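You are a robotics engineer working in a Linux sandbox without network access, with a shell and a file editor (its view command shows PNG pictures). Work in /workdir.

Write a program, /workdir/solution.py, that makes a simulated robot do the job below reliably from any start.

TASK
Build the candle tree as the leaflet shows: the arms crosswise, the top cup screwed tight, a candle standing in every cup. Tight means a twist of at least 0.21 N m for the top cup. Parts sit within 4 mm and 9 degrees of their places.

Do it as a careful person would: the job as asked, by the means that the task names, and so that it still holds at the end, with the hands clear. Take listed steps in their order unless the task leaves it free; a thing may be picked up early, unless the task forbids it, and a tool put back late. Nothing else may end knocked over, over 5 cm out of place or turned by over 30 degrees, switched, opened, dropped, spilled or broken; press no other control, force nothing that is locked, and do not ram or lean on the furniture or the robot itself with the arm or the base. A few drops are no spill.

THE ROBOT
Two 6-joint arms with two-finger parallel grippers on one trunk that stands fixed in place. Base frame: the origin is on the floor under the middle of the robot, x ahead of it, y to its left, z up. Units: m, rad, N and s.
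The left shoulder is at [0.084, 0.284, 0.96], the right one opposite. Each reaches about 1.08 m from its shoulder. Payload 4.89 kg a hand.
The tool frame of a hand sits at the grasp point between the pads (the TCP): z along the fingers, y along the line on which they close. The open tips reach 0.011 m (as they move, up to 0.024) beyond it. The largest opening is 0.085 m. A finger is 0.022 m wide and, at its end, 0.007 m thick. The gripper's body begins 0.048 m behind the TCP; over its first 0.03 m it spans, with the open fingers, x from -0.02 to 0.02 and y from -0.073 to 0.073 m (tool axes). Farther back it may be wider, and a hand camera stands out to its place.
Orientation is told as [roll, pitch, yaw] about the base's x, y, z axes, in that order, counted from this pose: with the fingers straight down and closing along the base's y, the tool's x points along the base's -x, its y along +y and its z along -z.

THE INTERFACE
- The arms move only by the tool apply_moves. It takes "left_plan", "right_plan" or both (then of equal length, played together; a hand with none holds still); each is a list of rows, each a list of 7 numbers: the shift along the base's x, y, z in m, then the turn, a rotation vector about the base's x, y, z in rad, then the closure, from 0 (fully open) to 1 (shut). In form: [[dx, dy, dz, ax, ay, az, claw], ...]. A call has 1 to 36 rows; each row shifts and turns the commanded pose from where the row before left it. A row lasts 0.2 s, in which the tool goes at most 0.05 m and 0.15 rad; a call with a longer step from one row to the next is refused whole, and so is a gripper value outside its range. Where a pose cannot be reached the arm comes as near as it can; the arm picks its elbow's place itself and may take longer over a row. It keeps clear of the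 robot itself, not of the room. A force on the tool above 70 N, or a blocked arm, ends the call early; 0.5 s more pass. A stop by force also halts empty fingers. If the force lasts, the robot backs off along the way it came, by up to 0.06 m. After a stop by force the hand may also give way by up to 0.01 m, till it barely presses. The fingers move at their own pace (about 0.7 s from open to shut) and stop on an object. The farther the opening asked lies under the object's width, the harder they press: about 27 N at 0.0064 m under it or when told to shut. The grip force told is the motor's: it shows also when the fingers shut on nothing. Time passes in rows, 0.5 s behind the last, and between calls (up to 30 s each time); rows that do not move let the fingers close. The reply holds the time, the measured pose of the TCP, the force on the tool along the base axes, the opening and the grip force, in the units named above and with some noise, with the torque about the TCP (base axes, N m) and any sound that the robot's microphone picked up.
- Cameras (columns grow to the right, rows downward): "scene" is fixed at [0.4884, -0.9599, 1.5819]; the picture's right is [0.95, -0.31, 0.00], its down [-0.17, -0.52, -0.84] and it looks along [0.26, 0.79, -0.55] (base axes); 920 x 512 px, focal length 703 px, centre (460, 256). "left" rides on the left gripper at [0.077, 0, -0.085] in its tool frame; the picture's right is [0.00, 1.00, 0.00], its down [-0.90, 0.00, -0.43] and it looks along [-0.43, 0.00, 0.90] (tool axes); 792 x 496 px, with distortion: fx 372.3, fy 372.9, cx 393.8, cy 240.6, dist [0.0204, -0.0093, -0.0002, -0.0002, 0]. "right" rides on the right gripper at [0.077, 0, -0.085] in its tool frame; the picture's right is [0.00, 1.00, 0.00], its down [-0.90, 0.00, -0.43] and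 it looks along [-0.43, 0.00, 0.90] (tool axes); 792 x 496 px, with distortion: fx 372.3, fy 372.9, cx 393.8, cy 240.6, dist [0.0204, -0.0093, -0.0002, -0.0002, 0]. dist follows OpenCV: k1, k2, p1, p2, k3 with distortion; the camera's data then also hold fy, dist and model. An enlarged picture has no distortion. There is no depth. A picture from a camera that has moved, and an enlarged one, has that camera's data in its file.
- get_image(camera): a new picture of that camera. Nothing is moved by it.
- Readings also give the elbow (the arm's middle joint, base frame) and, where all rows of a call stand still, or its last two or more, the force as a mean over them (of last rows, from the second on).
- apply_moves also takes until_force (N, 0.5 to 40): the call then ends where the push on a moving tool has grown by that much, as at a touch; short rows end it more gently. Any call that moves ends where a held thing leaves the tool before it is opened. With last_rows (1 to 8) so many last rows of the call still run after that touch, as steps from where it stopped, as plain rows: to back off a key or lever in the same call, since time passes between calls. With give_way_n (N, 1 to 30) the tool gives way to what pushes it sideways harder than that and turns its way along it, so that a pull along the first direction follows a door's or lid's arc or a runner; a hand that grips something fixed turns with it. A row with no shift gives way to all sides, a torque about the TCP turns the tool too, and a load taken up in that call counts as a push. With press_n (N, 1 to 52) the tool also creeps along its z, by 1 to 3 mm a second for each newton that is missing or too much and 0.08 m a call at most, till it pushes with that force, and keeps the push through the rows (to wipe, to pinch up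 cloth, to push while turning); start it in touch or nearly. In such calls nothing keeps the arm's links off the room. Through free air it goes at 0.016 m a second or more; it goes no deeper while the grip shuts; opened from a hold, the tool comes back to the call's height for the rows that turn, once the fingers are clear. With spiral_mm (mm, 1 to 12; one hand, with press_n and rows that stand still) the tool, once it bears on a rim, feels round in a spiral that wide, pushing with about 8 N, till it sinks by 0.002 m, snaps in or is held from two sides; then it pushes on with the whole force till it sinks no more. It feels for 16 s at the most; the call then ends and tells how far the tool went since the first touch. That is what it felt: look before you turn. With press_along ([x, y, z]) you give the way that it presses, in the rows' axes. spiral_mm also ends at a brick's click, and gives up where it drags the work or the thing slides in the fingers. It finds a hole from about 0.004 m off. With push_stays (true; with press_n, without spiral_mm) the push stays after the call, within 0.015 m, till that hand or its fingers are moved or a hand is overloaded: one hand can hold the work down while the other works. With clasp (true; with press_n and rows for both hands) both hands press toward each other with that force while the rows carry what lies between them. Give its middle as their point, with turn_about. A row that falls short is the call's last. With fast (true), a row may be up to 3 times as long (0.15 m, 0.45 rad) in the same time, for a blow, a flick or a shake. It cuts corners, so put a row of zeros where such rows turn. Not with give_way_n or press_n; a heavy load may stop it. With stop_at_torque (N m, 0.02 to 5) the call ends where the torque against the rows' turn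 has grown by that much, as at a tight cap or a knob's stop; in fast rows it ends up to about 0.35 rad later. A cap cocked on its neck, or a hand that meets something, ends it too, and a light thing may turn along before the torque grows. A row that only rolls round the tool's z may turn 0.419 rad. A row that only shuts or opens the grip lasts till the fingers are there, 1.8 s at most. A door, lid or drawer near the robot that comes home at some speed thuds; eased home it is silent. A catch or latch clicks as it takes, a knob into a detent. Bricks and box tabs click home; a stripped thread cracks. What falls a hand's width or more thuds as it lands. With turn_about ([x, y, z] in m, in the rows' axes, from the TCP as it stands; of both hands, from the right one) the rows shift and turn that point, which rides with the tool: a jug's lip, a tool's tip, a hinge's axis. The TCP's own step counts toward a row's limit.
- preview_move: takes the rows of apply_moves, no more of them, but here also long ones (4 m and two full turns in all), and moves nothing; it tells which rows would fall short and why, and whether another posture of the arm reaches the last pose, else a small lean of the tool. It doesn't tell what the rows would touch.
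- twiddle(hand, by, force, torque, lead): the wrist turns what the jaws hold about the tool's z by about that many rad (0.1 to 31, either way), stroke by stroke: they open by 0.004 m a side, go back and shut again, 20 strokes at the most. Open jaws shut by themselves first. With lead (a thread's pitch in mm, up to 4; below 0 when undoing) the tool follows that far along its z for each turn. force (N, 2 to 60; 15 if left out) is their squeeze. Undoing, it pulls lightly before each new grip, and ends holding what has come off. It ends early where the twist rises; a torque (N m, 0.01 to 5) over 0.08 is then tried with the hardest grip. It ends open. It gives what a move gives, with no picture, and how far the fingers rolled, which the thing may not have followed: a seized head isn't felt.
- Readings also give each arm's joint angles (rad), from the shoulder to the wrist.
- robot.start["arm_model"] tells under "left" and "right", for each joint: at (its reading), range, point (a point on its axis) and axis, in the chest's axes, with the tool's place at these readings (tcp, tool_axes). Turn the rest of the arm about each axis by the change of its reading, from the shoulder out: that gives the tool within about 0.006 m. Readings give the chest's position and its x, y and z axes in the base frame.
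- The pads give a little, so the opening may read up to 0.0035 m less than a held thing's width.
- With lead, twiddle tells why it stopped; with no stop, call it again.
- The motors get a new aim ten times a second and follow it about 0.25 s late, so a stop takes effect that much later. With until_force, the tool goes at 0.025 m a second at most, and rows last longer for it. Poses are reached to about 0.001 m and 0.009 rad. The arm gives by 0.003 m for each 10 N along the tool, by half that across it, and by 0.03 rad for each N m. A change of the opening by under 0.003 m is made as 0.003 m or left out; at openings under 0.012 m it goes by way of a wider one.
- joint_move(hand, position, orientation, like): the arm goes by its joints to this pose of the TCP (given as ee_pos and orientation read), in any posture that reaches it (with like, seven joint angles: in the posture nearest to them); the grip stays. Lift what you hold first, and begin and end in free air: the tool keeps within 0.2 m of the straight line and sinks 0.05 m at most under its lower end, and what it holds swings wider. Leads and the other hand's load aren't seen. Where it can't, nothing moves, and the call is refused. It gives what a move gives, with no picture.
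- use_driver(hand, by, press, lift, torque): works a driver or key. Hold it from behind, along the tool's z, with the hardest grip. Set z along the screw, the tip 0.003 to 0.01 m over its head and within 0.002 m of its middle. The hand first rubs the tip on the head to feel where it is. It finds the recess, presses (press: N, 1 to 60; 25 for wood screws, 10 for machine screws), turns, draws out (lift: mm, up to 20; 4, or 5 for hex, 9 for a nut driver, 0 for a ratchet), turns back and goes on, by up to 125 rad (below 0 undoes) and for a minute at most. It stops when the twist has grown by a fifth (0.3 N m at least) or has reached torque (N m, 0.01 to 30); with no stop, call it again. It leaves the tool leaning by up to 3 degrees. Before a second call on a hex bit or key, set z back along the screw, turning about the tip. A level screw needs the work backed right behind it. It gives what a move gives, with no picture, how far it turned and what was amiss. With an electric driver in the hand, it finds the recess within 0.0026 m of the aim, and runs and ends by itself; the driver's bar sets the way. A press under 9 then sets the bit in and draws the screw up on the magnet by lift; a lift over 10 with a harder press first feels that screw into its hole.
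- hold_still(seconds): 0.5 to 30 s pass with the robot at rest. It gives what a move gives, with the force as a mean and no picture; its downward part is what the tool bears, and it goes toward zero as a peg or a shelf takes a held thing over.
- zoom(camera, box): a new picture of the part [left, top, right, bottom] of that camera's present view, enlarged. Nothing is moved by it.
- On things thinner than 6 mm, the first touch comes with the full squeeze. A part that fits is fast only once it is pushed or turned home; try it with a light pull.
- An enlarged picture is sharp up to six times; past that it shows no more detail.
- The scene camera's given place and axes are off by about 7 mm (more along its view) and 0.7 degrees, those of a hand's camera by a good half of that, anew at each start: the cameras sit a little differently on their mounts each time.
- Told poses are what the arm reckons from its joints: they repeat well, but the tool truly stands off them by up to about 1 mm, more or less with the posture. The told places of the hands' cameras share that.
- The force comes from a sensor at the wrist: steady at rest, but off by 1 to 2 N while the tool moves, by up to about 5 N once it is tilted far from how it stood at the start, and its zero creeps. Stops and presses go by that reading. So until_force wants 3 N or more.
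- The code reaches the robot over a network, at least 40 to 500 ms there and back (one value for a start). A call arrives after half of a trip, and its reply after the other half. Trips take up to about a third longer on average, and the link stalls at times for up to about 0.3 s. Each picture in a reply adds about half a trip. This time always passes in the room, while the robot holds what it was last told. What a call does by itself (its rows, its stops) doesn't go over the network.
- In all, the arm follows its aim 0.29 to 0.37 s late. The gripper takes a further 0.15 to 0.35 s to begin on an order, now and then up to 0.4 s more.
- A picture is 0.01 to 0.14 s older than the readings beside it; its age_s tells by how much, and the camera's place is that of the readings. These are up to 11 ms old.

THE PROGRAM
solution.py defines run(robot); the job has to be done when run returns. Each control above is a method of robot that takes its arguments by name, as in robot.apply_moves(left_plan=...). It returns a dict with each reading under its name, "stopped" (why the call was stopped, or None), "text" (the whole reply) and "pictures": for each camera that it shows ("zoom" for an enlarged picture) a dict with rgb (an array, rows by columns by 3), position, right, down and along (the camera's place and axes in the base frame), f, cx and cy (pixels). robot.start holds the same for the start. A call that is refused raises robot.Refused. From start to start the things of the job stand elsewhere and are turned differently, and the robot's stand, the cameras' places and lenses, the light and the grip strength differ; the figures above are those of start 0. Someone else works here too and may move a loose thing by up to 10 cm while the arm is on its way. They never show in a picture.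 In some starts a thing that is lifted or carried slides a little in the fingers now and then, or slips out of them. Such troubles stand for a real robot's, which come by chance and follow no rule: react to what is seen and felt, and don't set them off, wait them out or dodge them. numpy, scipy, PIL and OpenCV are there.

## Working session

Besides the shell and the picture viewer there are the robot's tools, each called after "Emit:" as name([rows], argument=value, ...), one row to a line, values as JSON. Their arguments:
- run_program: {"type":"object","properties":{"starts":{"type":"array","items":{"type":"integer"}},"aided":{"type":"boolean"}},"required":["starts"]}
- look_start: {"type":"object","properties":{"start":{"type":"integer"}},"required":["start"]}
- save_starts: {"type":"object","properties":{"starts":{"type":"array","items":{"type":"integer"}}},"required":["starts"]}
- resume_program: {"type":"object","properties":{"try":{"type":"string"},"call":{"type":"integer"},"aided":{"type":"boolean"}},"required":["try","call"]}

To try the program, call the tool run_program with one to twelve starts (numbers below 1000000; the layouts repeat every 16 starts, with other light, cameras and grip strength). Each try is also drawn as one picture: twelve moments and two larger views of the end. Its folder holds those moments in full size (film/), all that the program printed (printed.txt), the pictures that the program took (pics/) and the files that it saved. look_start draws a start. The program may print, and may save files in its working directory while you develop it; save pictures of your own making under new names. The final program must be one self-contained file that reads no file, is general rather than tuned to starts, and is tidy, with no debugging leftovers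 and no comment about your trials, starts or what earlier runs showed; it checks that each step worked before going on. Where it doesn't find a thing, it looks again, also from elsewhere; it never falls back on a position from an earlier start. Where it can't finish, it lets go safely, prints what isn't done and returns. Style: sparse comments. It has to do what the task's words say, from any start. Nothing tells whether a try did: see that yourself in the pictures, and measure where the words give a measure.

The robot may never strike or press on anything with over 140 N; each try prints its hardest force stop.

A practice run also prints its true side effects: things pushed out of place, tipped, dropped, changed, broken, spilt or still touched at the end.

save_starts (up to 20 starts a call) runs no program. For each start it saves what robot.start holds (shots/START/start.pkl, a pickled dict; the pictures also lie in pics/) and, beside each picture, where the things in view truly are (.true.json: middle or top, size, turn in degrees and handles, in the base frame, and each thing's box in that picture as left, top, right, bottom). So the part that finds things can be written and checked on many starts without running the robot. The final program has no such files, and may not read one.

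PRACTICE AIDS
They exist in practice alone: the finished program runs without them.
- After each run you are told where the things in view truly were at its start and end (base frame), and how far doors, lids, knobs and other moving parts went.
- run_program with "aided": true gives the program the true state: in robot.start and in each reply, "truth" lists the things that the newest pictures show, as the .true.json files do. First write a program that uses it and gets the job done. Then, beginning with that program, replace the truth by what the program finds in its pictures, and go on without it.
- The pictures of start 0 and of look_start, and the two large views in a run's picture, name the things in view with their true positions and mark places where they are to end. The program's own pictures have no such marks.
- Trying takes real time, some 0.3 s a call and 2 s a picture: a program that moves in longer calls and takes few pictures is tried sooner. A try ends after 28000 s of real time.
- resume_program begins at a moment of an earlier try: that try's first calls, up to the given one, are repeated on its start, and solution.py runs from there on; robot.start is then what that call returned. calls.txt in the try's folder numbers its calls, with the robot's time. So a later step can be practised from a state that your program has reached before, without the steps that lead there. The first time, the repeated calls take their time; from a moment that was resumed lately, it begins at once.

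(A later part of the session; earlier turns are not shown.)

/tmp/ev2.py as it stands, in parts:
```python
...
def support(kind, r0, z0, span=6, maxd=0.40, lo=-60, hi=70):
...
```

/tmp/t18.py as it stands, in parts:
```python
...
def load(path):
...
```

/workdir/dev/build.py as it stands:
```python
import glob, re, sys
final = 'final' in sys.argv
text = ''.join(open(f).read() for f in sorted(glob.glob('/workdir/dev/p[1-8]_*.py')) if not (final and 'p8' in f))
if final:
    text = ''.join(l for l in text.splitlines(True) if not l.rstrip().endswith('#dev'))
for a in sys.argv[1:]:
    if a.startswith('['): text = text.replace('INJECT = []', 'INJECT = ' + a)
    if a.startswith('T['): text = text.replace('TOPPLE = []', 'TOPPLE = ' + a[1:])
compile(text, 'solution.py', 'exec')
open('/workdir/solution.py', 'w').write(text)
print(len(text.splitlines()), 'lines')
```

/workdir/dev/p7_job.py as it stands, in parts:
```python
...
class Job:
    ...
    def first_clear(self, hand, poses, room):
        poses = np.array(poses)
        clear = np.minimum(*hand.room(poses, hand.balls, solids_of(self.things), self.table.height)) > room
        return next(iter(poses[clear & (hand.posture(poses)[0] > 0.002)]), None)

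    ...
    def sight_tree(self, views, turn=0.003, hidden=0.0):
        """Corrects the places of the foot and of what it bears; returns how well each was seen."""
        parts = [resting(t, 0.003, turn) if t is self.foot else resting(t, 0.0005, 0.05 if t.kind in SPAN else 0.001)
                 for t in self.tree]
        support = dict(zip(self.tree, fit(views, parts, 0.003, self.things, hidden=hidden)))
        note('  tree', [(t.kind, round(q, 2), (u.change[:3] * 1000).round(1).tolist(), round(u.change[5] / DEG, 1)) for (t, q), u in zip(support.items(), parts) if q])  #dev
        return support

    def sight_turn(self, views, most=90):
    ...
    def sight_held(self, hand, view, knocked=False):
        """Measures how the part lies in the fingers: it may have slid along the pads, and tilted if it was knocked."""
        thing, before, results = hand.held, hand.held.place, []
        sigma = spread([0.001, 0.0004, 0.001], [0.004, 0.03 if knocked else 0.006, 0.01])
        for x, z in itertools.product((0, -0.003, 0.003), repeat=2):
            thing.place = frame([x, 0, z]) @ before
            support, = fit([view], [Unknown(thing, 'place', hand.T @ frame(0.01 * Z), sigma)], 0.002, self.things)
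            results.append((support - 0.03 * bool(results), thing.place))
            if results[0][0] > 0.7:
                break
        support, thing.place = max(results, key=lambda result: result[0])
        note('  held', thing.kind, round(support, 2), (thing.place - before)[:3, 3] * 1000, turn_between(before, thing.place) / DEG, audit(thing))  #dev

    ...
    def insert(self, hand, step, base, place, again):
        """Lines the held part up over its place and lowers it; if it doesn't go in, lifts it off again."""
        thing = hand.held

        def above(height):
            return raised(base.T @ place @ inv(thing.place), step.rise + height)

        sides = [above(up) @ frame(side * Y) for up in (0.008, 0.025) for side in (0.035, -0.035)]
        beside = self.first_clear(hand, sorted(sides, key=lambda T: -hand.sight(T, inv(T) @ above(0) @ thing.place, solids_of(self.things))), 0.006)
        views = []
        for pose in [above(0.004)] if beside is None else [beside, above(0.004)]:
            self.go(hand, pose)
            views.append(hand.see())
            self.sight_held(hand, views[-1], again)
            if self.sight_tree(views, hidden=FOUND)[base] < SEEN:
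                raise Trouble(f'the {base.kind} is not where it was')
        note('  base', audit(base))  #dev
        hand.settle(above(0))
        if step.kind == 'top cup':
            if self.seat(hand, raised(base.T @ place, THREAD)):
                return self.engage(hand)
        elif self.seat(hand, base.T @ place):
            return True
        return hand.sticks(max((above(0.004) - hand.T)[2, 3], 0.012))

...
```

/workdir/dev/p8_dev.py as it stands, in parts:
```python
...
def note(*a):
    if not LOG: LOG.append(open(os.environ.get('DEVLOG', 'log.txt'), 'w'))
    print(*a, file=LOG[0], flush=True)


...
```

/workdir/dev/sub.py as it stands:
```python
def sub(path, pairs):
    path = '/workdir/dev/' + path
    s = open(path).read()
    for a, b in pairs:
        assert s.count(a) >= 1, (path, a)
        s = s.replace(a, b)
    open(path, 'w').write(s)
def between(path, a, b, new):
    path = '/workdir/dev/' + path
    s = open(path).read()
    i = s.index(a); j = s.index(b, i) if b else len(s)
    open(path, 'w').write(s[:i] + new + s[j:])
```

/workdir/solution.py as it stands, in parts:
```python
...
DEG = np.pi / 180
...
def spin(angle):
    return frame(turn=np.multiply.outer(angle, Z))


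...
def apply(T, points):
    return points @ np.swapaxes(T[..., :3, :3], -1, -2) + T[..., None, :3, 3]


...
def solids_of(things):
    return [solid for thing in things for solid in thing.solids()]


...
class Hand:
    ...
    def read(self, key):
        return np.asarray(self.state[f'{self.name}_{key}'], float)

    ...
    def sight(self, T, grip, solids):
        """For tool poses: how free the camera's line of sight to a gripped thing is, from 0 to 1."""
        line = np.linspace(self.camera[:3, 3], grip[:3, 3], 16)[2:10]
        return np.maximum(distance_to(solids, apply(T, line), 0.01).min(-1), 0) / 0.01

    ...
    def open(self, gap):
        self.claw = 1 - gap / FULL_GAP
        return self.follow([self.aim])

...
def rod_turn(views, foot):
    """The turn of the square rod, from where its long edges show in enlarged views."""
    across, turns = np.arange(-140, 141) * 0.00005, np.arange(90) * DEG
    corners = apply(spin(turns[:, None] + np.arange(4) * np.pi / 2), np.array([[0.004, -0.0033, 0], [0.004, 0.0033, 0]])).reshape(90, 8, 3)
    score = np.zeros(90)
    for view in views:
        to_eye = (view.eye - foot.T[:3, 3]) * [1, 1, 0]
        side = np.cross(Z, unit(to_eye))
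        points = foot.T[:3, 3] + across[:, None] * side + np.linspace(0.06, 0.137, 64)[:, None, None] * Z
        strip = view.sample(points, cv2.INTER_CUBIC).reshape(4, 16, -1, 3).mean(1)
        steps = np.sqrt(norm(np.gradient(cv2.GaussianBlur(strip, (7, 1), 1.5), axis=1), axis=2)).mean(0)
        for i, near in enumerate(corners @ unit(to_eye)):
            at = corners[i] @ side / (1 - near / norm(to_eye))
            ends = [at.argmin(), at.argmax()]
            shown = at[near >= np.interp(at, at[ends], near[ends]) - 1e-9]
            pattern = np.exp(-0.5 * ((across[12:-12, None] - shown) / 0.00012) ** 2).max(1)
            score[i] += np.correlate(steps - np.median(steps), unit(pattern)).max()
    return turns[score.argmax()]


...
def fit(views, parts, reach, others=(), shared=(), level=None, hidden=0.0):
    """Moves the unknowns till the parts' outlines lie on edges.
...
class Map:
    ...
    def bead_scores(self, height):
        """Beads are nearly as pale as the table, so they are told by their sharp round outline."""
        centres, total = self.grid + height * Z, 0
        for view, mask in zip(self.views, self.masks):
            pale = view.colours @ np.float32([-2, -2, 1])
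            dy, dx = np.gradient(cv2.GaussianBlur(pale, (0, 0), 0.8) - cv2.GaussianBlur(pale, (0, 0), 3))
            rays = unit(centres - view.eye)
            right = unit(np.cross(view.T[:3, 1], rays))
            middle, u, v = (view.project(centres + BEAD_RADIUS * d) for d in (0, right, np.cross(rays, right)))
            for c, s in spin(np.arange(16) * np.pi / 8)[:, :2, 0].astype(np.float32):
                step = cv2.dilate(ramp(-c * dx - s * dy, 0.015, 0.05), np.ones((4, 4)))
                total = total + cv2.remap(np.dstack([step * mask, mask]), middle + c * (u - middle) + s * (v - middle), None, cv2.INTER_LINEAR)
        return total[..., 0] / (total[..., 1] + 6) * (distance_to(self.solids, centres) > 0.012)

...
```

```bash
cd /workdir; cat > /tmp/e.py <<'EOF'
exec(open('dev/sub.py').read())
import re
s=open('dev/p7_job.py').read()
s=s.replace("""        support = dict(zip(self.tree, fit(views, parts, 0.003, self.things, hidden=hidden)))
        note('  tree', [(t.kind, round(q, 2), (u.change[:3] * 1000).round(1).tolist(), round(u.change[5] / DEG, 1)) for (t, q), u in zip(support.items(), parts) if q])  #dev
        return support
""","""        return dict(zip(self.tree, fit(views, parts, 0.003, self.things, hidden=hidden)))
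""")
s=s.replace("""        support, thing.place = max(results, key=lambda result: result[0])
        note('  held', thing.kind, round(support, 2),""","""        thing.place = max(results, key=lambda result: result[0])[1]
        note('  held', thing.kind, round(max(r[0] for r in results), 2),""")
s=s.replace("""        beside = self.first_clear(hand, sorted(sides, key=lambda T: -hand.sight(T, inv(T) @ above(0) @ thing.place, solids_of(self.things))), 0.006)
""","""        sides.sort(key=lambda T: -hand.sight(T, inv(T) @ above(0) @ thing.place, solids_of(self.things)))
        beside = self.first_clear(hand, sides, 0.006)
""")
open('dev/p7_job.py','w').write(s)
import glob
for f in glob.glob('dev/p[1-6]*.py'):
    s=open(f).read(); o=s
    s=s.replace("""    corners = apply(spin(turns[:, None] + np.arange(4) * np.pi / 2), np.array([[0.004, -0.0033, 0], [0.004, 0.0033, 0]])).reshape(90, 8, 3)
""","""    face = np.array([[0.004, -0.0033, 0], [0.004, 0.0033, 0]])
    corners = apply(spin(turns[:, None] + np.arange(4) * np.pi / 2), face).reshape(90, 8, 3)
""")
    s=s.replace("""                total = total + cv2.remap(np.dstack([step * mask, mask]), middle + c * (u - middle) + s * (v - middle), None, cv2.INTER_LINEAR)
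""","""                border = middle + c * (u - middle) + s * (v - middle)
                total = total + cv2.remap(np.dstack([step * mask, mask]), border, None, cv2.INTER_LINEAR)
""")
    if s!=o: print(f); open(f,'w').write(s)
EOF
mkdir -p backup_ctx && cp dev/p*.py backup_ctx/ && cp solution.py backup_ctx/solution_before.py && python /tmp/e.py && python dev/build.py final && diff backup_ctx/solution_before.py solution.py
cat > /tmp/unused.py <<'EOF'
import ast,re,collections
src=open('/workdir/solution.py').read()
tree=ast.parse(src)
names=collections.Counter(re.findall(r'[A-Za-z_]\w*',src))
for n in ast.walk(tree):
    if isinstance(n,(ast.FunctionDef,ast.ClassDef)) and names[n.name]<2: print('unused def',n.name)
    if isinstance(n,ast.Name) and isinstance(n.ctx,ast.Store) and names[n.id]<2: print('unused name',n.id)
    if isinstance(n,ast.Attribute) and isinstance(n.ctx,ast.Store) and names[n.attr]<2: print('unused attr',n.attr)
for f in ast.walk(tree):
    if isinstance(f,ast.FunctionDef):
        loads={n.id for n in ast.walk(f) if isinstance(n,ast.Name) and isinstance(n.ctx,ast.Load)}
        stores={n.id for n in ast.walk(f) if isinstance(n,ast.Name) and isinstance(n.ctx,ast.Store)}|{a.arg for a in f.args.args}
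        for s in stores-loads-{'_','self'}: print('unused local',f.name,s)
import builtins,symtable
glob_=set(dir(builtins))|{s.get_name() for s in symtable.symtable(src,'s','exec').get_symbols() if s.is_assigned() or s.is_imported() or s.is_namespace()}
def walk(t):
    for s in t.get_symbols():
        if s.is_global() and s.get_name() not in glob_: print('undefined',t.get_name(),s.get_name())
    for c in t.get_children(): walk(c)
walk(symtable.symtable(src,'s','exec'))
EOF
python /tmp/unused.py; python -c "import solution"
```

```text
dev/p3_sight.py
dev/p5_find.py
1620 lines
595c595,596
<     corners = apply(spin(turns[:, None] + np.arange(4) * np.pi / 2), np.array([[0.004, -0.0033, 0], [0.004, 0.0033, 0]])).reshape(90, 8, 3)
---
>     face = np.array([[0.004, -0.0033, 0], [0.004, 0.0033, 0]])
>     corners = apply(spin(turns[:, None] + np.arange(4) * np.pi / 2), face).reshape(90, 8, 3)
780c781,782
<                 total = total + cv2.remap(np.dstack([step * mask, mask]), middle + c * (u - middle) + s * (v - middle), None, cv2.INTER_LINEAR)
---
>                 border = middle + c * (u - middle) + s * (v - middle)
>                 total = total + cv2.remap(np.dstack([step * mask, mask]), border, None, cv2.INTER_LINEAR)
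1283,1284c1285
<         support = dict(zip(self.tree, fit(views, parts, 0.003, self.things, hidden=hidden)))
<         return support
---
>         return dict(zip(self.tree, fit(views, parts, 0.003, self.things, hidden=hidden)))
1364c1365
<         support, thing.place = max(results, key=lambda result: result[0])
---
>         thing.place = max(results, key=lambda result: result[0])[1]
1471c1472,1473
<         beside = self.first_clear(hand, sorted(sides, key=lambda T: -hand.sight(T, inv(T) @ above(0) @ thing.place, solids_of(self.things))), 0.006)
---
>         sides.sort(key=lambda T: -hand.sight(T, inv(T) @ above(0) @ thing.place, solids_of(self.things)))
>         beside = self.first_clear(hand, sides, 0.006)
unused def run
unused local votes level
```

Emit:
run_program(starts=[73,74,75,76,77,78,79,80,81,82,83,84], aided=false)

```text
start 73: the program ran to its end; ended at 1010 s after 414 calls; force stops 0; side effects: none; picture: runs/030_start73/film.png
truly, at the start (base frame, m): candle tree foot middle [0.736, 0.09, 0.822], turned 96.0 degrees; birch bead middle [0.819, 0.569, 0.754], turned -27.0 degrees; long arm middle [0.685, 0.443, 0.753], turned -90.0 degrees; birch bead middle [1.008, 0.475, 0.754], turned 138.0 degrees; medium arm middle [0.733, 0.431, 0.753], turned -90.0 degrees; birch bead middle [0.777, 0.218, 0.754], turned -170.0 degrees; short arm middle [0.856, 0.388, 0.753], turned -133.0 degrees; beeswax candle middle [0.802, -0.036, 0.788], turned -90.0 degrees; beeswax candle middle [0.802, -0.092, 0.788], turned -90.0 degrees; beeswax candle middle [0.802, -0.148, 0.788], turned -90.0 degrees; beeswax candle middle [0.802, -0.204, 0.788], turned -90.0 degrees; beeswax candle middle [0.858, -0.064, 0.788], turned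 -90.0 degrees; beeswax candle middle [0.858, -0.12, 0.788], turned -90.0 degrees; beeswax candle middle [0.858, -0.176, 0.788], turned -90.0 degrees; top cup middle [0.84, -0.316, 0.757], turned -47.0 degrees
truly, at the end (base frame, m): candle tree foot middle [0.735, 0.089, 0.822], turned 96.0 degrees; birch bead middle [0.735, 0.089, 0.866], turned -119.0 degrees; long arm middle [0.735, 0.089, 0.813], turned -177.0 degrees; birch bead middle [0.735, 0.089, 0.826], turned 132.0 degrees; medium arm middle [0.735, 0.089, 0.853], turned 92.0 degrees; birch bead middle [0.735, 0.09, 0.786], turned 166.0 degrees; short arm middle [0.735, 0.089, 0.893], turned -179.0 degrees; beeswax candle middle [0.85, 0.096, 0.854], turned -57.0 degrees; beeswax candle middle [0.62, 0.082, 0.854], turned -87.0 degrees; beeswax candle middle [0.795, 0.09, 0.934], turned -74.0 degrees; beeswax candle middle [0.675, 0.088, 0.934], turned -59.0 degrees; beeswax candle middle [0.737, 0.001, 0.894], turned -112.0 degrees; beeswax candle middle [0.732, 0.177, 0.894], turned -103.0 degrees; beeswax candle middle [0.734, 0.089, 0.954], turned -88.0 degrees; top cup middle [0.735, 0.089, 0.909], turned -150.0 degrees
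Trouble: the bead is not where it was
Trouble: the bead slipped out of the left hand
The candle tree is built.

start 74: the program ran to its end; ended at 980 s after 404 calls; force stops 0; side effects: none; picture: runs/030_start74/film.png
truly, at the start (base frame, m): candle tree foot middle [0.892, -0.02, 0.822], turned -126.0 degrees; birch bead middle [0.831, 0.149, 0.754], turned -160.0 degrees; long arm middle [0.653, 0.032, 0.753], turned -113.0 degrees; birch bead middle [0.922, 0.313, 0.754], turned -156.0 degrees; medium arm middle [0.687, 0.319, 0.753], turned 126.0 degrees; birch bead middle [0.756, -0.117, 0.754], turned 172.0 degrees; short arm middle [0.888, 0.212, 0.753], turned -172.0 degrees; beeswax candle middle [0.802, -0.236, 0.788], turned -90.0 degrees; beeswax candle middle [0.802, -0.292, 0.788], turned -90.0 degrees; beeswax candle middle [0.802, -0.348, 0.788], turned -90.0 degrees; beeswax candle middle [0.802, -0.404, 0.788], turned -90.0 degrees; beeswax candle middle [0.858, -0.264, 0.788], turned -90.0 degrees; beeswax candle middle [0.858, -0.32, 0.788], turned -90.0 degrees; beeswax candle middle [0.858, -0.376, 0.788], turned -90.0 degrees; top cup middle [0.852, -0.166, 0.757], turned -158.0 degrees
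truly, at the end (base frame, m): candle tree foot middle [0.842, -0.045, 0.822], turned -125.0 degrees; birch bead middle [0.842, -0.045, 0.826], turned -168.0 degrees; long arm middle [0.842, -0.045, 0.813], turned 143.0 degrees; birch bead middle [0.842, -0.045, 0.866], turned -179.0 degrees; medium arm middle [0.842, -0.045, 0.853], turned 52.0 degrees; birch bead middle [0.842, -0.044, 0.786], turned -163.0 degrees; short arm middle [0.842, -0.045, 0.893], turned 141.0 degrees; beeswax candle middle [0.749, 0.024, 0.854], turned -112.0 degrees; beeswax candle middle [0.895, 0.025, 0.894], turned -53.0 degrees; beeswax candle middle [0.888, -0.082, 0.934], turned -53.0 degrees; beeswax candle middle [0.841, -0.045, 0.954], turned -53.0 degrees; beeswax candle middle [0.934, -0.113, 0.854], turned -142.0 degrees; beeswax candle middle [0.788, -0.114, 0.894], turned -52.0 degrees; beeswax candle middle [0.795, -0.007, 0.934], turned -69.0 degrees; top cup middle [0.842, -0.045, 0.909], turned -24.0 degrees
Trouble: the bead is not where it was
The candle tree is built.

start 75: the program ran to its end; ended at 816 s after 327 calls; force stops 0; side effects: none; picture: runs/030_start75/film.png
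truly, at the start (base frame, m): candle tree foot middle [0.798, -0.007, 0.822], turned 58.0 degrees; birch bead middle [0.926, 0.414, 0.754], turned 73.0 degrees; long arm middle [0.67, 0.25, 0.753], turned -90.0 degrees; birch bead middle [0.617, 0.161, 0.754], turned -10.0 degrees; medium arm middle [0.77, 0.424, 0.753], turned -90.0 degrees; birch bead middle [0.664, 0.042, 0.754], turned -81.0 degrees; short arm middle [0.909, 0.271, 0.753], turned -98.0 degrees; beeswax candle middle [0.802, -0.236, 0.788], turned -90.0 degrees; beeswax candle middle [0.802, -0.292, 0.788], turned -90.0 degrees; beeswax candle middle [0.802, -0.348, 0.788], turned -90.0 degrees; beeswax candle middle [0.802, -0.404, 0.788], turned -90.0 degrees; beeswax candle middle [0.858, -0.264, 0.788], turned -90.0 degrees; beeswax candle middle [0.858, -0.32, 0.788], turned -90.0 degrees; beeswax candle middle [0.858, -0.376, 0.788], turned -90.0 degrees; top cup middle [0.689, -0.402, 0.757], turned -108.0 degrees
truly, at the end (base frame, m): candle tree foot middle [0.798, -0.008, 0.822], turned 56.0 degrees; birch bead middle [0.798, -0.008, 0.866], turned 36.0 degrees; long arm middle [0.798, -0.008, 0.813], turned -127.0 degrees; birch bead middle [0.798, -0.008, 0.826], turned -8.0 degrees; medium arm middle [0.798, -0.008, 0.853], turned 144.0 degrees; birch bead middle [0.798, -0.008, 0.786], turned -96.0 degrees; short arm middle [0.798, -0.008, 0.893], turned -129.0 degrees; beeswax candle middle [0.867, 0.084, 0.854], turned -113.0 degrees; beeswax candle middle [0.729, -0.1, 0.854], turned -37.0 degrees; beeswax candle middle [0.835, 0.039, 0.934], turned -37.0 degrees; beeswax candle middle [0.798, -0.008, 0.954], turned -52.0 degrees; beeswax candle middle [0.868, -0.06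, 0.894], turned -50.0 degrees; beeswax candle middle [0.726, 0.043, 0.894], turned -36.0 degrees; beeswax candle middle [0.76, -0.055, 0.934], turned -68.0 degrees; top cup middle [0.798, -0.008, 0.909], turned 137.0 degrees
The candle tree is built.

start 76: the program ran to its end; ended at 969 s after 373 calls; force stops 0; side effects: none; picture: runs/030_start76/film.png
truly, at the start (base frame, m): candle tree foot middle [0.896, 0.02, 0.822], turned -22.0 degrees; birch bead middle [0.943, 0.184, 0.754], turned -54.0 degrees; long arm middle [0.878, 0.506, 0.753], turned -16.0 degrees; birch bead middle [0.724, 0.207, 0.754], turned -81.0 degrees; medium arm middle [0.71, 0.376, 0.753], turned 4.0 degrees; birch bead middle [0.777, 0.063, 0.754], turned -170.0 degrees; short arm middle [0.89, 0.304, 0.753], turned 78.0 degrees; beeswax candle middle [0.802, -0.136, 0.788], turned -90.0 degrees; beeswax candle middle [0.802, -0.192, 0.788], turned -90.0 degrees; beeswax candle middle [0.802, -0.248, 0.788], turned -90.0 degrees; beeswax candle middle [0.802, -0.304, 0.788], turned -90.0 degrees; beeswax candle middle [0.858, -0.164, 0.788], turned -90.0 degrees; beeswax candle middle [0.858, -0.22, 0.788], turned -90.0 degrees; beeswax candle middle [0.858, -0.276, 0.788], turned -90.0 degrees; top cup middle [0.95, -0.237, 0.757], turned -138.0 degrees
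truly, at the end (base frame, m): candle tree foot middle [0.846, 0.145, 0.822], turned -22.0 degrees; birch bead middle [0.846, 0.145, 0.866], turned 12.0 degrees; long arm middle [0.847, 0.145, 0.813], turned 67.0 degrees; birch bead middle [0.846, 0.145, 0.826], turned -50.0 degrees; medium arm middle [0.846, 0.145, 0.853], turned -24.0 degrees; birch bead middle [0.847, 0.145, 0.786], turned -161.0 degrees; short arm middle [0.846, 0.145, 0.893], turned -116.0 degrees; beeswax candle middle [0.891, 0.251, 0.854], turned -23.0 degrees; beeswax candle middle [0.926, 0.109, 0.894], turned -69.0 degrees; beeswax candle middle [0.872, 0.199, 0.934], turned -72.0 degrees; beeswax candle middle [0.846, 0.145, 0.954], turned -70.0 degrees; beeswax candle middle [0.802, 0.038, 0.854], turned -85.0 degrees; beeswax candle middle [0.766, 0.18, 0.894], turned -40.0 degrees; beeswax candle middle [0.819, 0.091, 0.934], turned -71.0 degrees; top cup middle [0.846, 0.145, 0.909], turned 88.0 degrees
The candle tree is built.

start 77: the program ran to its end; ended at 854 s after 330 calls; force stops 0; side effects: tree bead1 on the floor; picture: runs/030_start77/film.png
truly, at the start (base frame, m): candle tree foot middle [0.647, -0.142, 0.822], turned -135.0 degrees; birch bead middle [0.854, 0.089, 0.754], turned 117.0 degrees; long arm middle [0.712, 0.142, 0.753], turned -106.0 degrees; birch bead middle [0.714, 0.392, 0.754], turned 119.0 degrees; medium arm middle [0.939, 0.213, 0.753], turned 100.0 degrees; birch bead middle [0.738, 0.329, 0.754], turned -130.0 degrees; short arm middle [0.875, 0.411, 0.753], turned 0.0 degrees; beeswax candle middle [0.802, -0.236, 0.788], turned -90.0 degrees; beeswax candle middle [0.802, -0.292, 0.788], turned -90.0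 degrees; beeswax candle middle [0.802, -0.348, 0.788], turned -90.0 degrees; beeswax candle middle [0.802, -0.404, 0.788], turned -90.0 degrees; beeswax candle middle [0.858, -0.264, 0.788], turned -90.0 degrees; beeswax candle middle [0.858, -0.32, 0.788], turned -90.0 degrees; beeswax candle middle [0.858, -0.376, 0.788], turned -90.0 degrees; top cup middle [0.708, -0.332, 0.757], turned 131.0 degrees
truly, at the end (base frame, m): candle tree foot middle [0.647, -0.146, 0.822], turned -135.0 degrees; birch bead middle [0.648, -0.146, 0.786], turned 102.0 degrees; long arm middle [0.647, -0.146, 0.813], turned -135.0 degrees; birch bead middle [0.206, 0.473, 0.016], turned 51.0 degrees; medium arm middle [0.648, -0.146, 0.853], turned 135.0 degrees; birch bead middle [0.647, -0.146, 0.826], turned -165.0 degrees; short arm middle [0.875, 0.411, 0.753], turned 0.0 degrees; beeswax candle middle [0.802, -0.236, 0.788], turned -90.0 degrees; beeswax candle middle [0.802, -0.292, 0.788], turned -90.0 degrees; beeswax candle middle [0.802, -0.348, 0.788], turned -90.0 degrees; beeswax candle middle [0.802, -0.404, 0.788], turned -90.0 degrees; beeswax candle middle [0.858, -0.264, 0.788], turned -90.0 degrees; beeswax candle middle [0.858, -0.32, 0.788], turned -90.0 degrees; beeswax candle middle [0.858, -0.376, 0.788], turned -90.0 degrees; top cup middle [0.708, -0.332, 0.757], turned 131.0 degrees
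Trouble: the bead slipped out of the left hand
Trouble: no bead can be brought to its place
Trouble: no bead can be brought to its place
Trouble: no bead can be brought to its place
Trouble: no bead can be brought to its place
Trouble: no bead can be brought to its place
Not done: bead on the foot
Not done: short arm on the foot
Not done: top cup on the foot
Not done: candle on the long arm
Not done: candle on the long arm
Not done: candle on the medium arm
Not done: candle on the medium arm
Not done: candle on the short arm
Not done: candle on the short arm
Not done: candle on the top cup
Not done: screwing the top cup tight
The candle tree is not finished.

start 78: the program ran to its end; ended at 1003 s after 382 calls; force stops 0; side effects: none; picture: runs/030_start78/film.png
truly, at the start (base frame, m): candle tree foot middle [0.716, 0.101, 0.822], turned 30.0 degrees; birch bead middle [0.89, 0.19, 0.754], turned 4.0 degrees; long arm middle [0.624, 0.341, 0.753], turned 84.0 degrees; birch bead middle [0.717, 0.361, 0.754], turned 143.0 degrees; medium arm middle [0.717, 0.514, 0.753], turned 101.0 degrees; birch bead middle [0.862, 0.473, 0.754], turned 114.0 degrees; short arm middle [0.871, 0.071, 0.753], turned -60.0 degrees; beeswax candle middle [0.802, -0.136, 0.788], turned -90.0 degrees; beeswax candle middle [0.802, -0.192, 0.788], turned -90.0 degrees; beeswax candle middle [0.802, -0.248, 0.788], turned -90.0 degrees; beeswax candle middle [0.802, -0.304, 0.788], turned -90.0 degrees; beeswax candle middle [0.858, -0.164, 0.788], turned -90.0 degrees; beeswax candle middle [0.858, -0.22, 0.788], turned -90.0 degrees; beeswax candle middle [0.858, -0.276, 0.788], turned -90.0 degrees; top cup middle [0.769, -0.03, 0.757], turned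 -5.0 degrees
truly, at the end (base frame, m): candle tree foot middle [0.715, 0.1, 0.822], turned 28.0 degrees; birch bead middle [0.716, 0.1, 0.786], turned -16.0 degrees; long arm middle [0.715, 0.1, 0.813], turned 26.0 degrees; birch bead middle [0.716, 0.099, 0.826], turned 123.0 degrees; medium arm middle [0.715, 0.1, 0.853], turned -66.0 degrees; birch bead middle [0.716, 0.1, 0.866], turned 77.0 degrees; short arm middle [0.715, 0.1, 0.893], turned 23.0 degrees; beeswax candle middle [0.819, 0.15, 0.854], turned -64.0 degrees; beeswax candle middle [0.612, 0.05, 0.854], turned -95.0 degrees; beeswax candle middle [0.77, 0.123, 0.934], turned -37.0 degrees; beeswax candle middle [0.715, 0.099, 0.954], turned -66.0 degrees; beeswax candle middle [0.751, 0.02, 0.894], turned -96.0 degrees; beeswax candle middle [0.679, 0.18, 0.894], turned -82.0 degrees; beeswax candle middle [0.66, 0.077, 0.934], turned -67.0 degrees; top cup middle [0.715, 0.1, 0.909], turned 93.0 degrees
Trouble: the medium arm is not where it was
The candle tree is built.

start 79: the program ran to its end; ended at 924 s after 389 calls; force stops 0; side effects: none; picture: runs/030_start79/film.png
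truly, at the start (base frame, m): candle tree foot middle [0.813, 0.12, 0.822], turned 112.0 degrees; birch bead middle [0.916, 0.331, 0.754], turned -139.0 degrees; long arm middle [0.742, 0.419, 0.753], turned 87.0 degrees; birch bead middle [0.805, 0.314, 0.754], turned 170.0 degrees; medium arm middle [0.904, 0.231, 0.753], turned 0.0 degrees; birch bead middle [0.969, 0.115, 0.754], turned -22.0 degrees; short arm middle [0.932, 0.52, 0.753], turned -80.0 degrees; beeswax candle middle [0.852, -0.086, 0.788], turned -90.0 degrees; beeswax candle middle [0.852, -0.142, 0.788], turned -90.0 degrees; beeswax candle middle [0.852, -0.198, 0.788], turned -90.0 degrees; beeswax candle middle [0.852, -0.254, 0.788], turned -90.0 degrees; beeswax candle middle [0.908, -0.114, 0.788], turned -90.0 degrees; beeswax candle middle [0.908, -0.17, 0.788], turned -90.0 degrees; beeswax candle middle [0.908, -0.226, 0.788], turned -90.0 degrees; top cup middle [0.733, -0.338, 0.757], turned -177.0 degrees
truly, at the end (base frame, m): candle tree foot middle [0.813, 0.119, 0.822], turned 112.0 degrees; birch bead middle [0.813, 0.119, 0.866], turned -173.0 degrees; long arm middle [0.813, 0.12, 0.813], turned 20.0 degrees; birch bead middle [0.813, 0.12, 0.826], turned 159.0 degrees; medium arm middle [0.812, 0.12, 0.853], turned -71.0 degrees; birch bead middle [0.813, 0.12, 0.786], turned 15.0 degrees; short arm middle [0.812, 0.119, 0.893], turned -162.0 degrees; beeswax candle middle [0.92, 0.159, 0.854], turned -70.0 degrees; beeswax candle middle [0.705, 0.08, 0.854], turned -85.0 degrees; beeswax candle middle [0.869, 0.138, 0.934], turned -72.0 degrees; beeswax candle middle [0.812, 0.12, 0.954], turned -42.0 degrees; beeswax candle middle [0.841, 0.037, 0.894], turned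 -116.0 degrees; beeswax candle middle [0.783, 0.203, 0.894], turned -41.0 degrees; beeswax candle middle [0.755, 0.101, 0.934], turned -57.0 degrees; top cup middle [0.813, 0.119, 0.909], turned 94.0 degrees
Trouble: the top cup slipped out of the right hand
The candle tree is built.

start 80: the program ran to its end; ended at 906 s after 348 calls; force stops 0; side effects: none; picture: runs/030_start80/film.png
truly, at the start (base frame, m): candle tree foot middle [0.77, 0.025, 0.822], turned 0.0 degrees; birch bead middle [0.996, 0.038, 0.754], turned -60.0 degrees; long arm middle [0.744, 0.399, 0.753], turned -84.0 degrees; birch bead middle [1.03, 0.48, 0.754], turned -18.0 degrees; medium arm middle [0.933, 0.533, 0.753], turned -119.0 degrees; birch bead middle [0.846, 0.332, 0.754], turned -171.0 degrees; short arm middle [0.937, 0.237, 0.753], turned 30.0 degrees; beeswax candle middle [0.852, -0.136, 0.788], turned -90.0 degrees; beeswax candle middle [0.852, -0.192, 0.788], turned -90.0 degrees; beeswax candle middle [0.852, -0.248, 0.788], turned -90.0 degrees; beeswax candle middle [0.852, -0.304, 0.788], turned -90.0 degrees; beeswax candle middle [0.908, -0.164, 0.788], turned -90.0 degrees; beeswax candle middle [0.908, -0.22, 0.788], turned -90.0 degrees; beeswax candle middle [0.908, -0.276, 0.788], turned -90.0 degrees; top cup middle [0.895, -0.028, 0.757], turned -79.0 degrees
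truly, at the end (base frame, m): candle tree foot middle [0.767, 0.026, 0.822], turned 0.0 degrees; birch bead middle [0.767, 0.025, 0.786], turned -50.0 degrees; long arm middle [0.767, 0.025, 0.813], turned 178.0 degrees; birch bead middle [0.767, 0.025, 0.866], turned -70.0 degrees; medium arm middle [0.767, 0.026, 0.853], turned -94.0 degrees; birch bead middle [0.767, 0.025, 0.826], turned 170.0 degrees; short arm middle [0.767, 0.026, 0.893], turned -5.0 degrees; beeswax candle middle [0.882, 0.021, 0.854], turned -106.0 degrees; beeswax candle middle [0.652, 0.028, 0.854], turned -92.0 degrees; beeswax candle middle [0.827, 0.021, 0.934], turned -34.0 degrees; beeswax candle middle [0.707, 0.031, 0.934], turned -65.0 degrees; beeswax candle middle [0.761, -0.062, 0.894], turned -109.0 degrees; beeswax candle middle [0.772, 0.113, 0.894], turned -32.0 degrees; beeswax candle middle [0.767, 0.025, 0.954], turned -64.0 degrees; top cup middle [0.767, 0.026, 0.909], turned 94.0 degrees
The candle tree is built.

start 81: the program ran to its end; ended at 997 s after 368 calls; force stops 0; side effects: none; picture: runs/030_start81/film.png
truly, at the start (base frame, m): candle tree foot middle [0.854, 0.148, 0.822], turned 157.0 degrees; birch bead middle [0.906, 0.344, 0.754], turned 42.0 degrees; long arm middle [0.686, 0.484, 0.753], turned -102.0 degrees; birch bead middle [0.708, 0.16, 0.754], turned -164.0 degrees; medium arm middle [0.818, 0.457, 0.753], turned -72.0 degrees; birch bead middle [0.664, 0.265, 0.754], turned 150.0 degrees; short arm middle [0.95, 0.531, 0.753], turned 43.0 degrees; beeswax candle middle [0.802, -0.086, 0.788], turned -90.0 degrees; beeswax candle middle [0.802, -0.142, 0.788], turned -90.0 degrees; beeswax candle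 middle [0.802, -0.198, 0.788], turned -90.0 degrees; beeswax candle middle [0.802, -0.254, 0.788], turned -90.0 degrees; beeswax candle middle [0.858, -0.114, 0.788], turned -90.0 degrees; beeswax candle middle [0.858, -0.17, 0.788], turned -90.0 degrees; beeswax candle middle [0.858, -0.226, 0.788], turned -90.0 degrees; top cup middle [0.704, -0.084, 0.757], turned -102.0 degrees
truly, at the end (base frame, m): candle tree foot middle [0.854, 0.148, 0.822], turned 157.0 degrees; birch bead middle [0.854, 0.148, 0.826], turned 54.0 degrees; long arm middle [0.854, 0.148, 0.813], turned -114.0 degrees; birch bead middle [0.855, 0.149, 0.786], turned -157.0 degrees; medium arm middle [0.854, 0.148, 0.853], turned 154.0 degrees; birch bead middle [0.854, 0.148, 0.866], turned 133.0 degrees; short arm middle [0.855, 0.148, 0.893], turned 63.0 degrees; beeswax candle middle [0.902, 0.253, 0.854], turned -24.0 degrees; beeswax candle middle [0.933, 0.11, 0.894], turned -71.0 degrees; beeswax candle middle [0.881, 0.202, 0.934], turned -72.0 degrees; beeswax candle middle [0.854, 0.148, 0.954], turned -72.0 degrees; beeswax candle middle [0.807, 0.043, 0.854], turned -85.0 degrees; beeswax candle middle [0.774, 0.187, 0.894], turned -43.0 degrees; beeswax candle middle [0.827, 0.094, 0.934], turned -72.0 degrees; top cup middle [0.854, 0.148, 0.909], turned 148.0 degrees
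Trouble: the medium arm slipped out of the left hand
The candle tree is built.

start 82: the program ran to its end; ended at 1000 s after 418 calls; force stops 0; side effects: none; picture: runs/030_start82/film.png
truly, at the start (base frame, m): candle tree foot middle [0.897, 0.088, 0.822], turned -61.0 degrees; birch bead middle [0.79, 0.425, 0.754], turned -118.0 degrees; long arm middle [0.654, 0.391, 0.753], turned 97.0 degrees; birch bead middle [0.745, 0.291, 0.754], turned -121.0 degrees; medium arm middle [0.716, 0.143, 0.753], turned 62.0 degrees; birch bead middle [0.958, 0.212, 0.754], turned -4.0 degrees; short arm middle [0.96, 0.545, 0.753], turned 139.0 degrees; beeswax candle middle [0.802, -0.086, 0.788], turned -90.0 degrees; beeswax candle middle [0.802, -0.142, 0.788], turned -90.0 degrees; beeswax candle middle [0.802, -0.198, 0.788], turned -90.0 degrees; beeswax candle middle [0.802, -0.254, 0.788], turned -90.0 degrees; beeswax candle middle [0.858, -0.114, 0.788], turned -90.0 degrees; beeswax candle middle [0.858, -0.17, 0.788], turned -90.0 degrees; beeswax candle middle [0.858, -0.226, 0.788], turned -90.0 degrees; top cup middle [0.944, -0.095, 0.757], turned 86.0 degrees
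truly, at the end (base frame, m): candle tree foot middle [0.867, 0.096, 0.822], turned 26.0 degrees; birch bead middle [0.867, 0.096, 0.826], turned -164.0 degrees; long arm middle [0.867, 0.097, 0.813], turned -66.0 degrees; birch bead middle [0.867, 0.096, 0.866], turned -144.0 degrees; medium arm middle [0.867, 0.096, 0.853], turned 24.0 degrees; birch bead middle [0.867, 0.096, 0.786], turned -22.0 degrees; short arm middle [0.866, 0.097, 0.893], turned 112.0 degrees; beeswax candle middle [0.819, 0.202, 0.854], turned -81.0 degrees; beeswax candle middle [0.947, 0.132, 0.894], turned -67.0 degrees; beeswax candle middle [0.888, 0.041, 0.934], turned -83.0 degrees; beeswax candle middle [0.866, 0.096, 0.954], turned -67.0 degrees; beeswax candle middle [0.914, -0.009, 0.854], turned -84.0 degrees; beeswax candle middle [0.786, 0.061, 0.894], turned -112.0 degrees; beeswax candle middle [0.844, 0.152, 0.934], turned -65.0 degrees; top cup middle [0.867, 0.096, 0.909], turned 0.0 degrees
Trouble: the foot is not where it was
The candle tree is built.

start 83: the program ran to its end; ended at 824 s after 329 calls; force stops 0; side effects: none; picture: runs/030_start83/film.png
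truly, at the start (base frame, m): candle tree foot middle [0.792, 0.063, 0.822], turned 72.0 degrees; birch bead middle [1.004, 0.548, 0.754], turned 158.0 degrees; long arm middle [0.897, 0.216, 0.753], turned -174.0 degrees; birch bead middle [1.046, 0.312, 0.754], turned -139.0 degrees; medium arm middle [0.673, 0.346, 0.753], turned 81.0 degrees; birch bead middle [0.982, 0.318, 0.754], turned -120.0 degrees; short arm middle [0.812, 0.327, 0.753], turned -4.0 degrees; beeswax candle middle [0.802, -0.136, 0.788], turned -90.0 degrees; beeswax candle middle [0.802, -0.192, 0.788], turned -90.0 degrees; beeswax candle middle [0.802, -0.248, 0.788], turned -90.0 degrees; beeswax candle middle [0.802, -0.304, 0.788], turned -90.0 degrees; beeswax candle middle [0.858, -0.164, 0.788], turned -90.0 degrees; beeswax candle middle [0.858, -0.22, 0.788], turned -90.0 degrees; beeswax candle middle [0.858, -0.276, 0.788], turned -90.0 degrees; top cup middle [0.66, -0.137, 0.757], turned -42.0 degrees
truly, at the end (base frame, m): candle tree foot middle [0.792, 0.063, 0.822], turned 72.0 degrees; birch bead middle [0.791, 0.063, 0.866], turned 122.0 degrees; long arm middle [0.791, 0.063, 0.813], turned -110.0 degrees; birch bead middle [0.792, 0.063, 0.826], turned -161.0 degrees; medium arm middle [0.792, 0.063, 0.853], turned -21.0 degrees; birch bead middle [0.792, 0.063, 0.786], turned -154.0 degrees; short arm middle [0.792, 0.063, 0.893], turned 67.0 degrees; beeswax candle middle [0.831, 0.17, 0.854], turned -20.0 degrees; beeswax candle middle [0.752, -0.046, 0.854], turned -80.0 degrees; beeswax candle middle [0.814, 0.118, 0.934], turned -53.0 degrees; beeswax candle middle [0.791, 0.063, 0.954], turned -66.0 degrees; beeswax candle middle [0.874, 0.031, 0.894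], turned -66.0 degrees; beeswax candle middle [0.71, 0.095, 0.894], turned -97.0 degrees; beeswax candle middle [0.768, 0.007, 0.934], turned -68.0 degrees; top cup middle [0.792, 0.063, 0.909], turned -162.0 degrees
The candle tree is built.

start 84: the program ran to its end; ended at 842 s after 342 calls; force stops 0; side effects: none; picture: runs/030_start84/film.png
truly, at the start (base frame, m): candle tree foot middle [0.784, 0.156, 0.822], turned 13.0 degrees; birch bead middle [0.899, 0.194, 0.754], turned -142.0 degrees; long arm middle [0.646, 0.244, 0.753], turned 99.0 degrees; birch bead middle [0.927, 0.122, 0.754], turned -115.0 degrees; medium arm middle [0.798, 0.389, 0.753], turned -74.0 degrees; birch bead middle [1.002, 0.487, 0.754], turned 2.0 degrees; short arm middle [0.942, 0.356, 0.753], turned 13.0 degrees; beeswax candle middle [0.802, -0.136, 0.788], turned -90.0 degrees; beeswax candle middle [0.802, -0.192, 0.788], turned -90.0 degrees; beeswax candle middle [0.802, -0.248, 0.788], turned -90.0 degrees; beeswax candle middle [0.802, -0.304, 0.788], turned -90.0 degrees; beeswax candle middle [0.858, -0.164, 0.788], turned -90.0 degrees; beeswax candle middle [0.858, -0.22, 0.788], turned -90.0 degrees; beeswax candle middle [0.858, -0.276, 0.788], turned -90.0 degrees; top cup middle [0.667, -0.185, 0.757], turned -42.0 degrees
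truly, at the end (base frame, m): candle tree foot middle [0.783, 0.153, 0.822], turned 12.0 degrees; birch bead middle [0.784, 0.153, 0.786], turned -127.0 degrees; long arm middle [0.783, 0.153, 0.813], turned 9.0 degrees; birch bead middle [0.783, 0.153, 0.826], turned -120.0 degrees; medium arm middle [0.784, 0.153, 0.853], turned -82.0 degrees; birch bead middle [0.784, 0.152, 0.866], turned -36.0 degrees; short arm middle [0.783, 0.153, 0.893], turned 6.0 degrees; beeswax candle middle [0.897, 0.171, 0.854], turned -75.0 degrees; beeswax candle middle [0.67, 0.134, 0.854], turned -81.0 degrees; beeswax candle middle [0.843, 0.159, 0.934], turned -84.0 degrees; beeswax candle middle [0.783, 0.153, 0.954], turned -52.0 degrees; beeswax candle middle [0.795, 0.066, 0.894], turned -111.0 degrees; beeswax candle middle [0.771, 0.24, 0.894], turned -37.0 degrees; beeswax candle middle [0.724, 0.146, 0.934], turned -54.0 degrees; top cup middle [0.783, 0.153, 0.909], turned -171.0 degrees
The candle tree is built.
```

View /workdir/runs/030_start77/film.png

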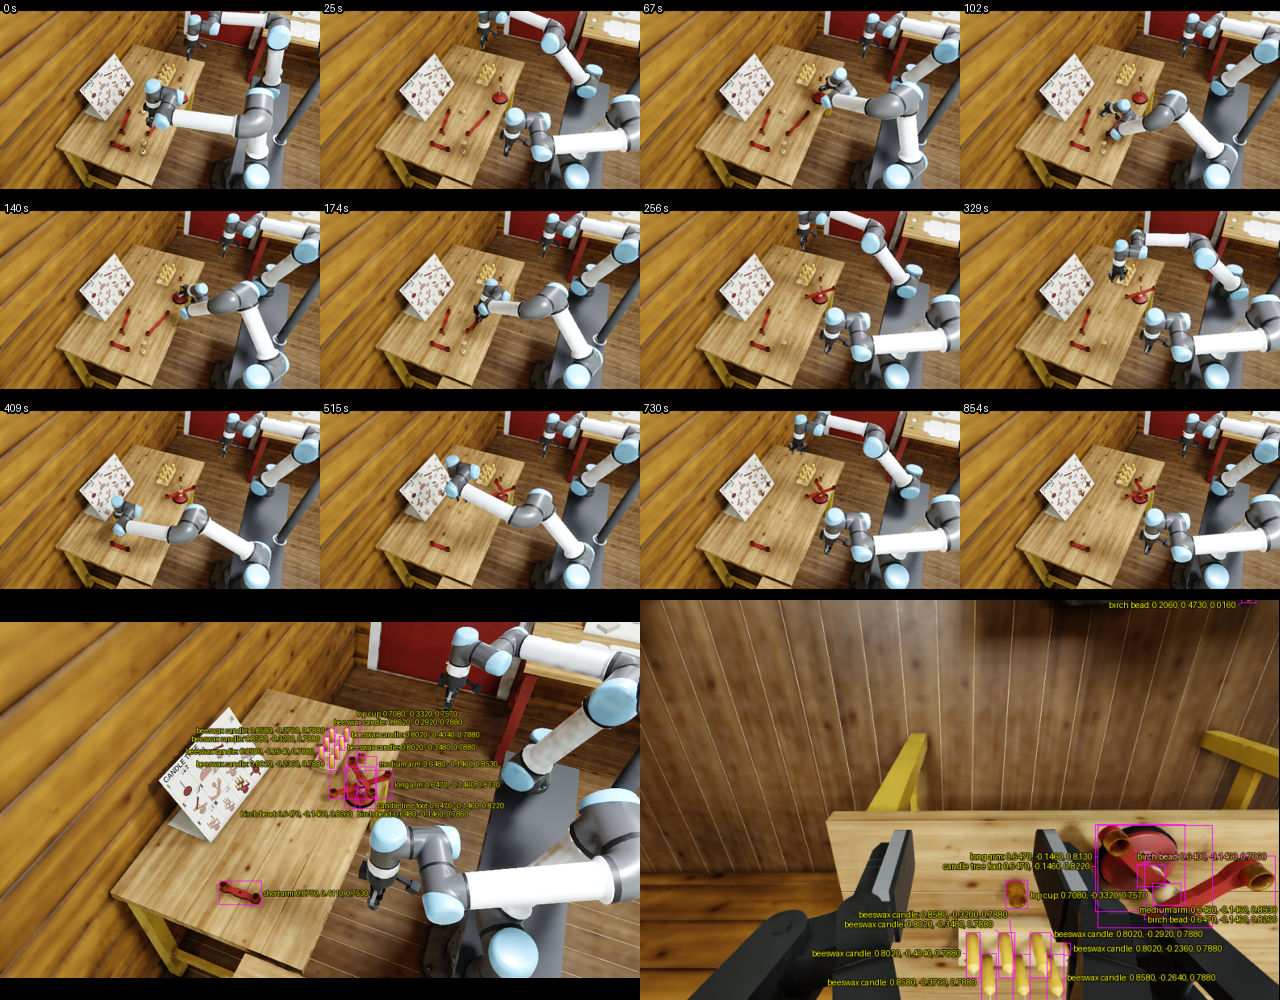

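```bash
cd /workdir; ls runs/030_start77 runs/030_start77/pics | head -80; grep -n -i "left the tool\|thud\|sound" runs/030_start77/calls.txt | head; sed -n 1,5p runs/030_start77/calls.txt | cut -c1-400; wc -l runs/030_start77/calls.txt
```

```text
runs/030_start77:
calls.txt
film
film.png
pics
printed.txt
solution.py

runs/030_start77/pics:
000_left.json
000_left.png
000_right.json
000_right.png
000_scene.json
000_scene.png
004_left.json
004_left.png
006_left.json
006_left.png
009_left.json
009_left.png
011_left.json
011_left.png
015_right.json
015_right.png
018_right.json
018_right.png
020_right.json
020_right.png
023_right.json
023_right.png
024_zoom.json
024_zoom.png
027_right.json
027_right.png
030_right.json
030_right.png
031_zoom.json
031_zoom.png
036_left.json
036_left.png
037_zoom.json
037_zoom.png
040_left.json
040_left.png
043_left.json
043_left.png
044_zoom.json
044_zoom.png
049_left.json
049_left.png
051_left.json
051_left.png
060_left.json
060_left.png
063_left.json
063_left.png
076_left.json
076_left.png
080_left.json
080_left.png
086_left.json
086_left.png
094_left.json
094_left.png
096_left.json
096_left.png
107_left.json
107_left.png
111_left.json
111_left.png
114_left.json
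114_left.png
123_left.json
123_left.png
125_left.json
125_left.png
128_left.json
128_left.png
130_left.json
1 3.0 s apply_moves
2 5.5 s apply_moves
3 5.7 s get_image
4 8.5 s apply_moves
5 8.7 s get_image
330 runs/030_start77/calls.txt
```

```bash
cd /workdir; sed -n 75,135p runs/030_start77/calls.txt | tr '\n' ';'; echo; python - <<'EOF'
import json,glob,cv2,numpy as np
fs=sorted(glob.glob('runs/030_start77/pics/*.png'))
sel=[f for f in fs if 90<=int(f.split('/')[-1][:3])<=140]
ims=[]
for f in sel[:12]:
    j=json.load(open(f[:-4]+'.json'))
    print(f[-14:], j.get('position'))
    im=cv2.resize(cv2.imread(f),(528,330)); cv2.putText(im,f[-14:],(5,20),0,0.6,(0,255,255),2); ims.append(im)
while len(ims)%3: ims.append(np.zeros_like(ims[0]))
cv2.imwrite('/tmp/m77.png',np.vstack([np.hstack(ims[i:i+3]) for i in range(0,len(ims),3)]))
EOF
```

```text
75 183.2 s apply_moves;76 184.9 s apply_moves;77 186.5 s apply_moves;78 189.6 s apply_moves;79 192.0 s apply_moves;80 201.5 s apply_moves;81 203.1 s apply_moves;82 206.6 s apply_moves;83 206.8 s get_image;84 208.8 s apply_moves;85 214.7 s apply_moves;86 214.9 s get_image;87 216.6 s apply_moves;88 219.7 s apply_moves;89 219.9 s get_image;90 221.6 s apply_moves;91 223.3 s apply_moves;92 225.1 s apply_moves;93 227.7 s apply_moves;94 229.3 s apply_moves;95 232.2 s apply_moves;96 236.4 s apply_moves;97 236.6 s get_image;98 239.4 s apply_moves;99 239.6 s get_image;100 243.0 s apply_moves;101 243.2 s get_image;102 245.8 s apply_moves;103 246.0 s get_image;104 249.7 s apply_moves;105 252.8 s apply_moves;106 253.0 s get_image;107 255.8 s apply_moves;108 256.0 s get_image;109 259.1 s apply_moves;110 259.3 s get_image;111 271.8 s apply_moves;112 272.0 s get_image;113 276.0 s apply_moves;114 276.2 s get_image;115 280.1 s apply_moves;116 280.3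 s get_image;117 285.2 s apply_moves;118 289.7 s apply_moves;119 289.9 s get_image;120 292.5 s apply_moves;121 292.6 s get_image;122 296.2 s apply_moves;123 296.4 s get_image;124 299.0 s apply_moves;125 299.2 s get_image;126 304.3 s apply_moves;127 309.3 s apply_moves;128 309.6 s get_image;129 312.1 s apply_moves;130 312.3 s get_image;131 315.7 s apply_moves;132 315.9 s get_image;133 329.3 s apply_moves;134 334.4 s apply_moves;135 334.6 s get_image;
s/094_left.png [0.5409, -0.2018, 0.9819]
s/096_left.png [0.5663, -0.2271, 0.9769]
s/107_left.png [0.5652, -0.2236, 0.974]
s/111_left.png [0.6009, 0.3605, 0.8405]
s/114_left.png [0.5993, 0.361, 0.7906]
s/123_left.png [0.6244, 0.4539, 1.1535]
s/125_left.png [0.788, 0.4531, 1.1333]
s/128_left.png [0.7475, 0.1915, 1.1061]
s/130_left.png [0.6346, 0.1676, 1.154]
/133_right.png [0.6243, -0.3865, 1.1529]
/136_right.png [0.7886, -0.3623, 1.1339]
/138_right.png [0.7231, -0.1289, 1.1346]
```

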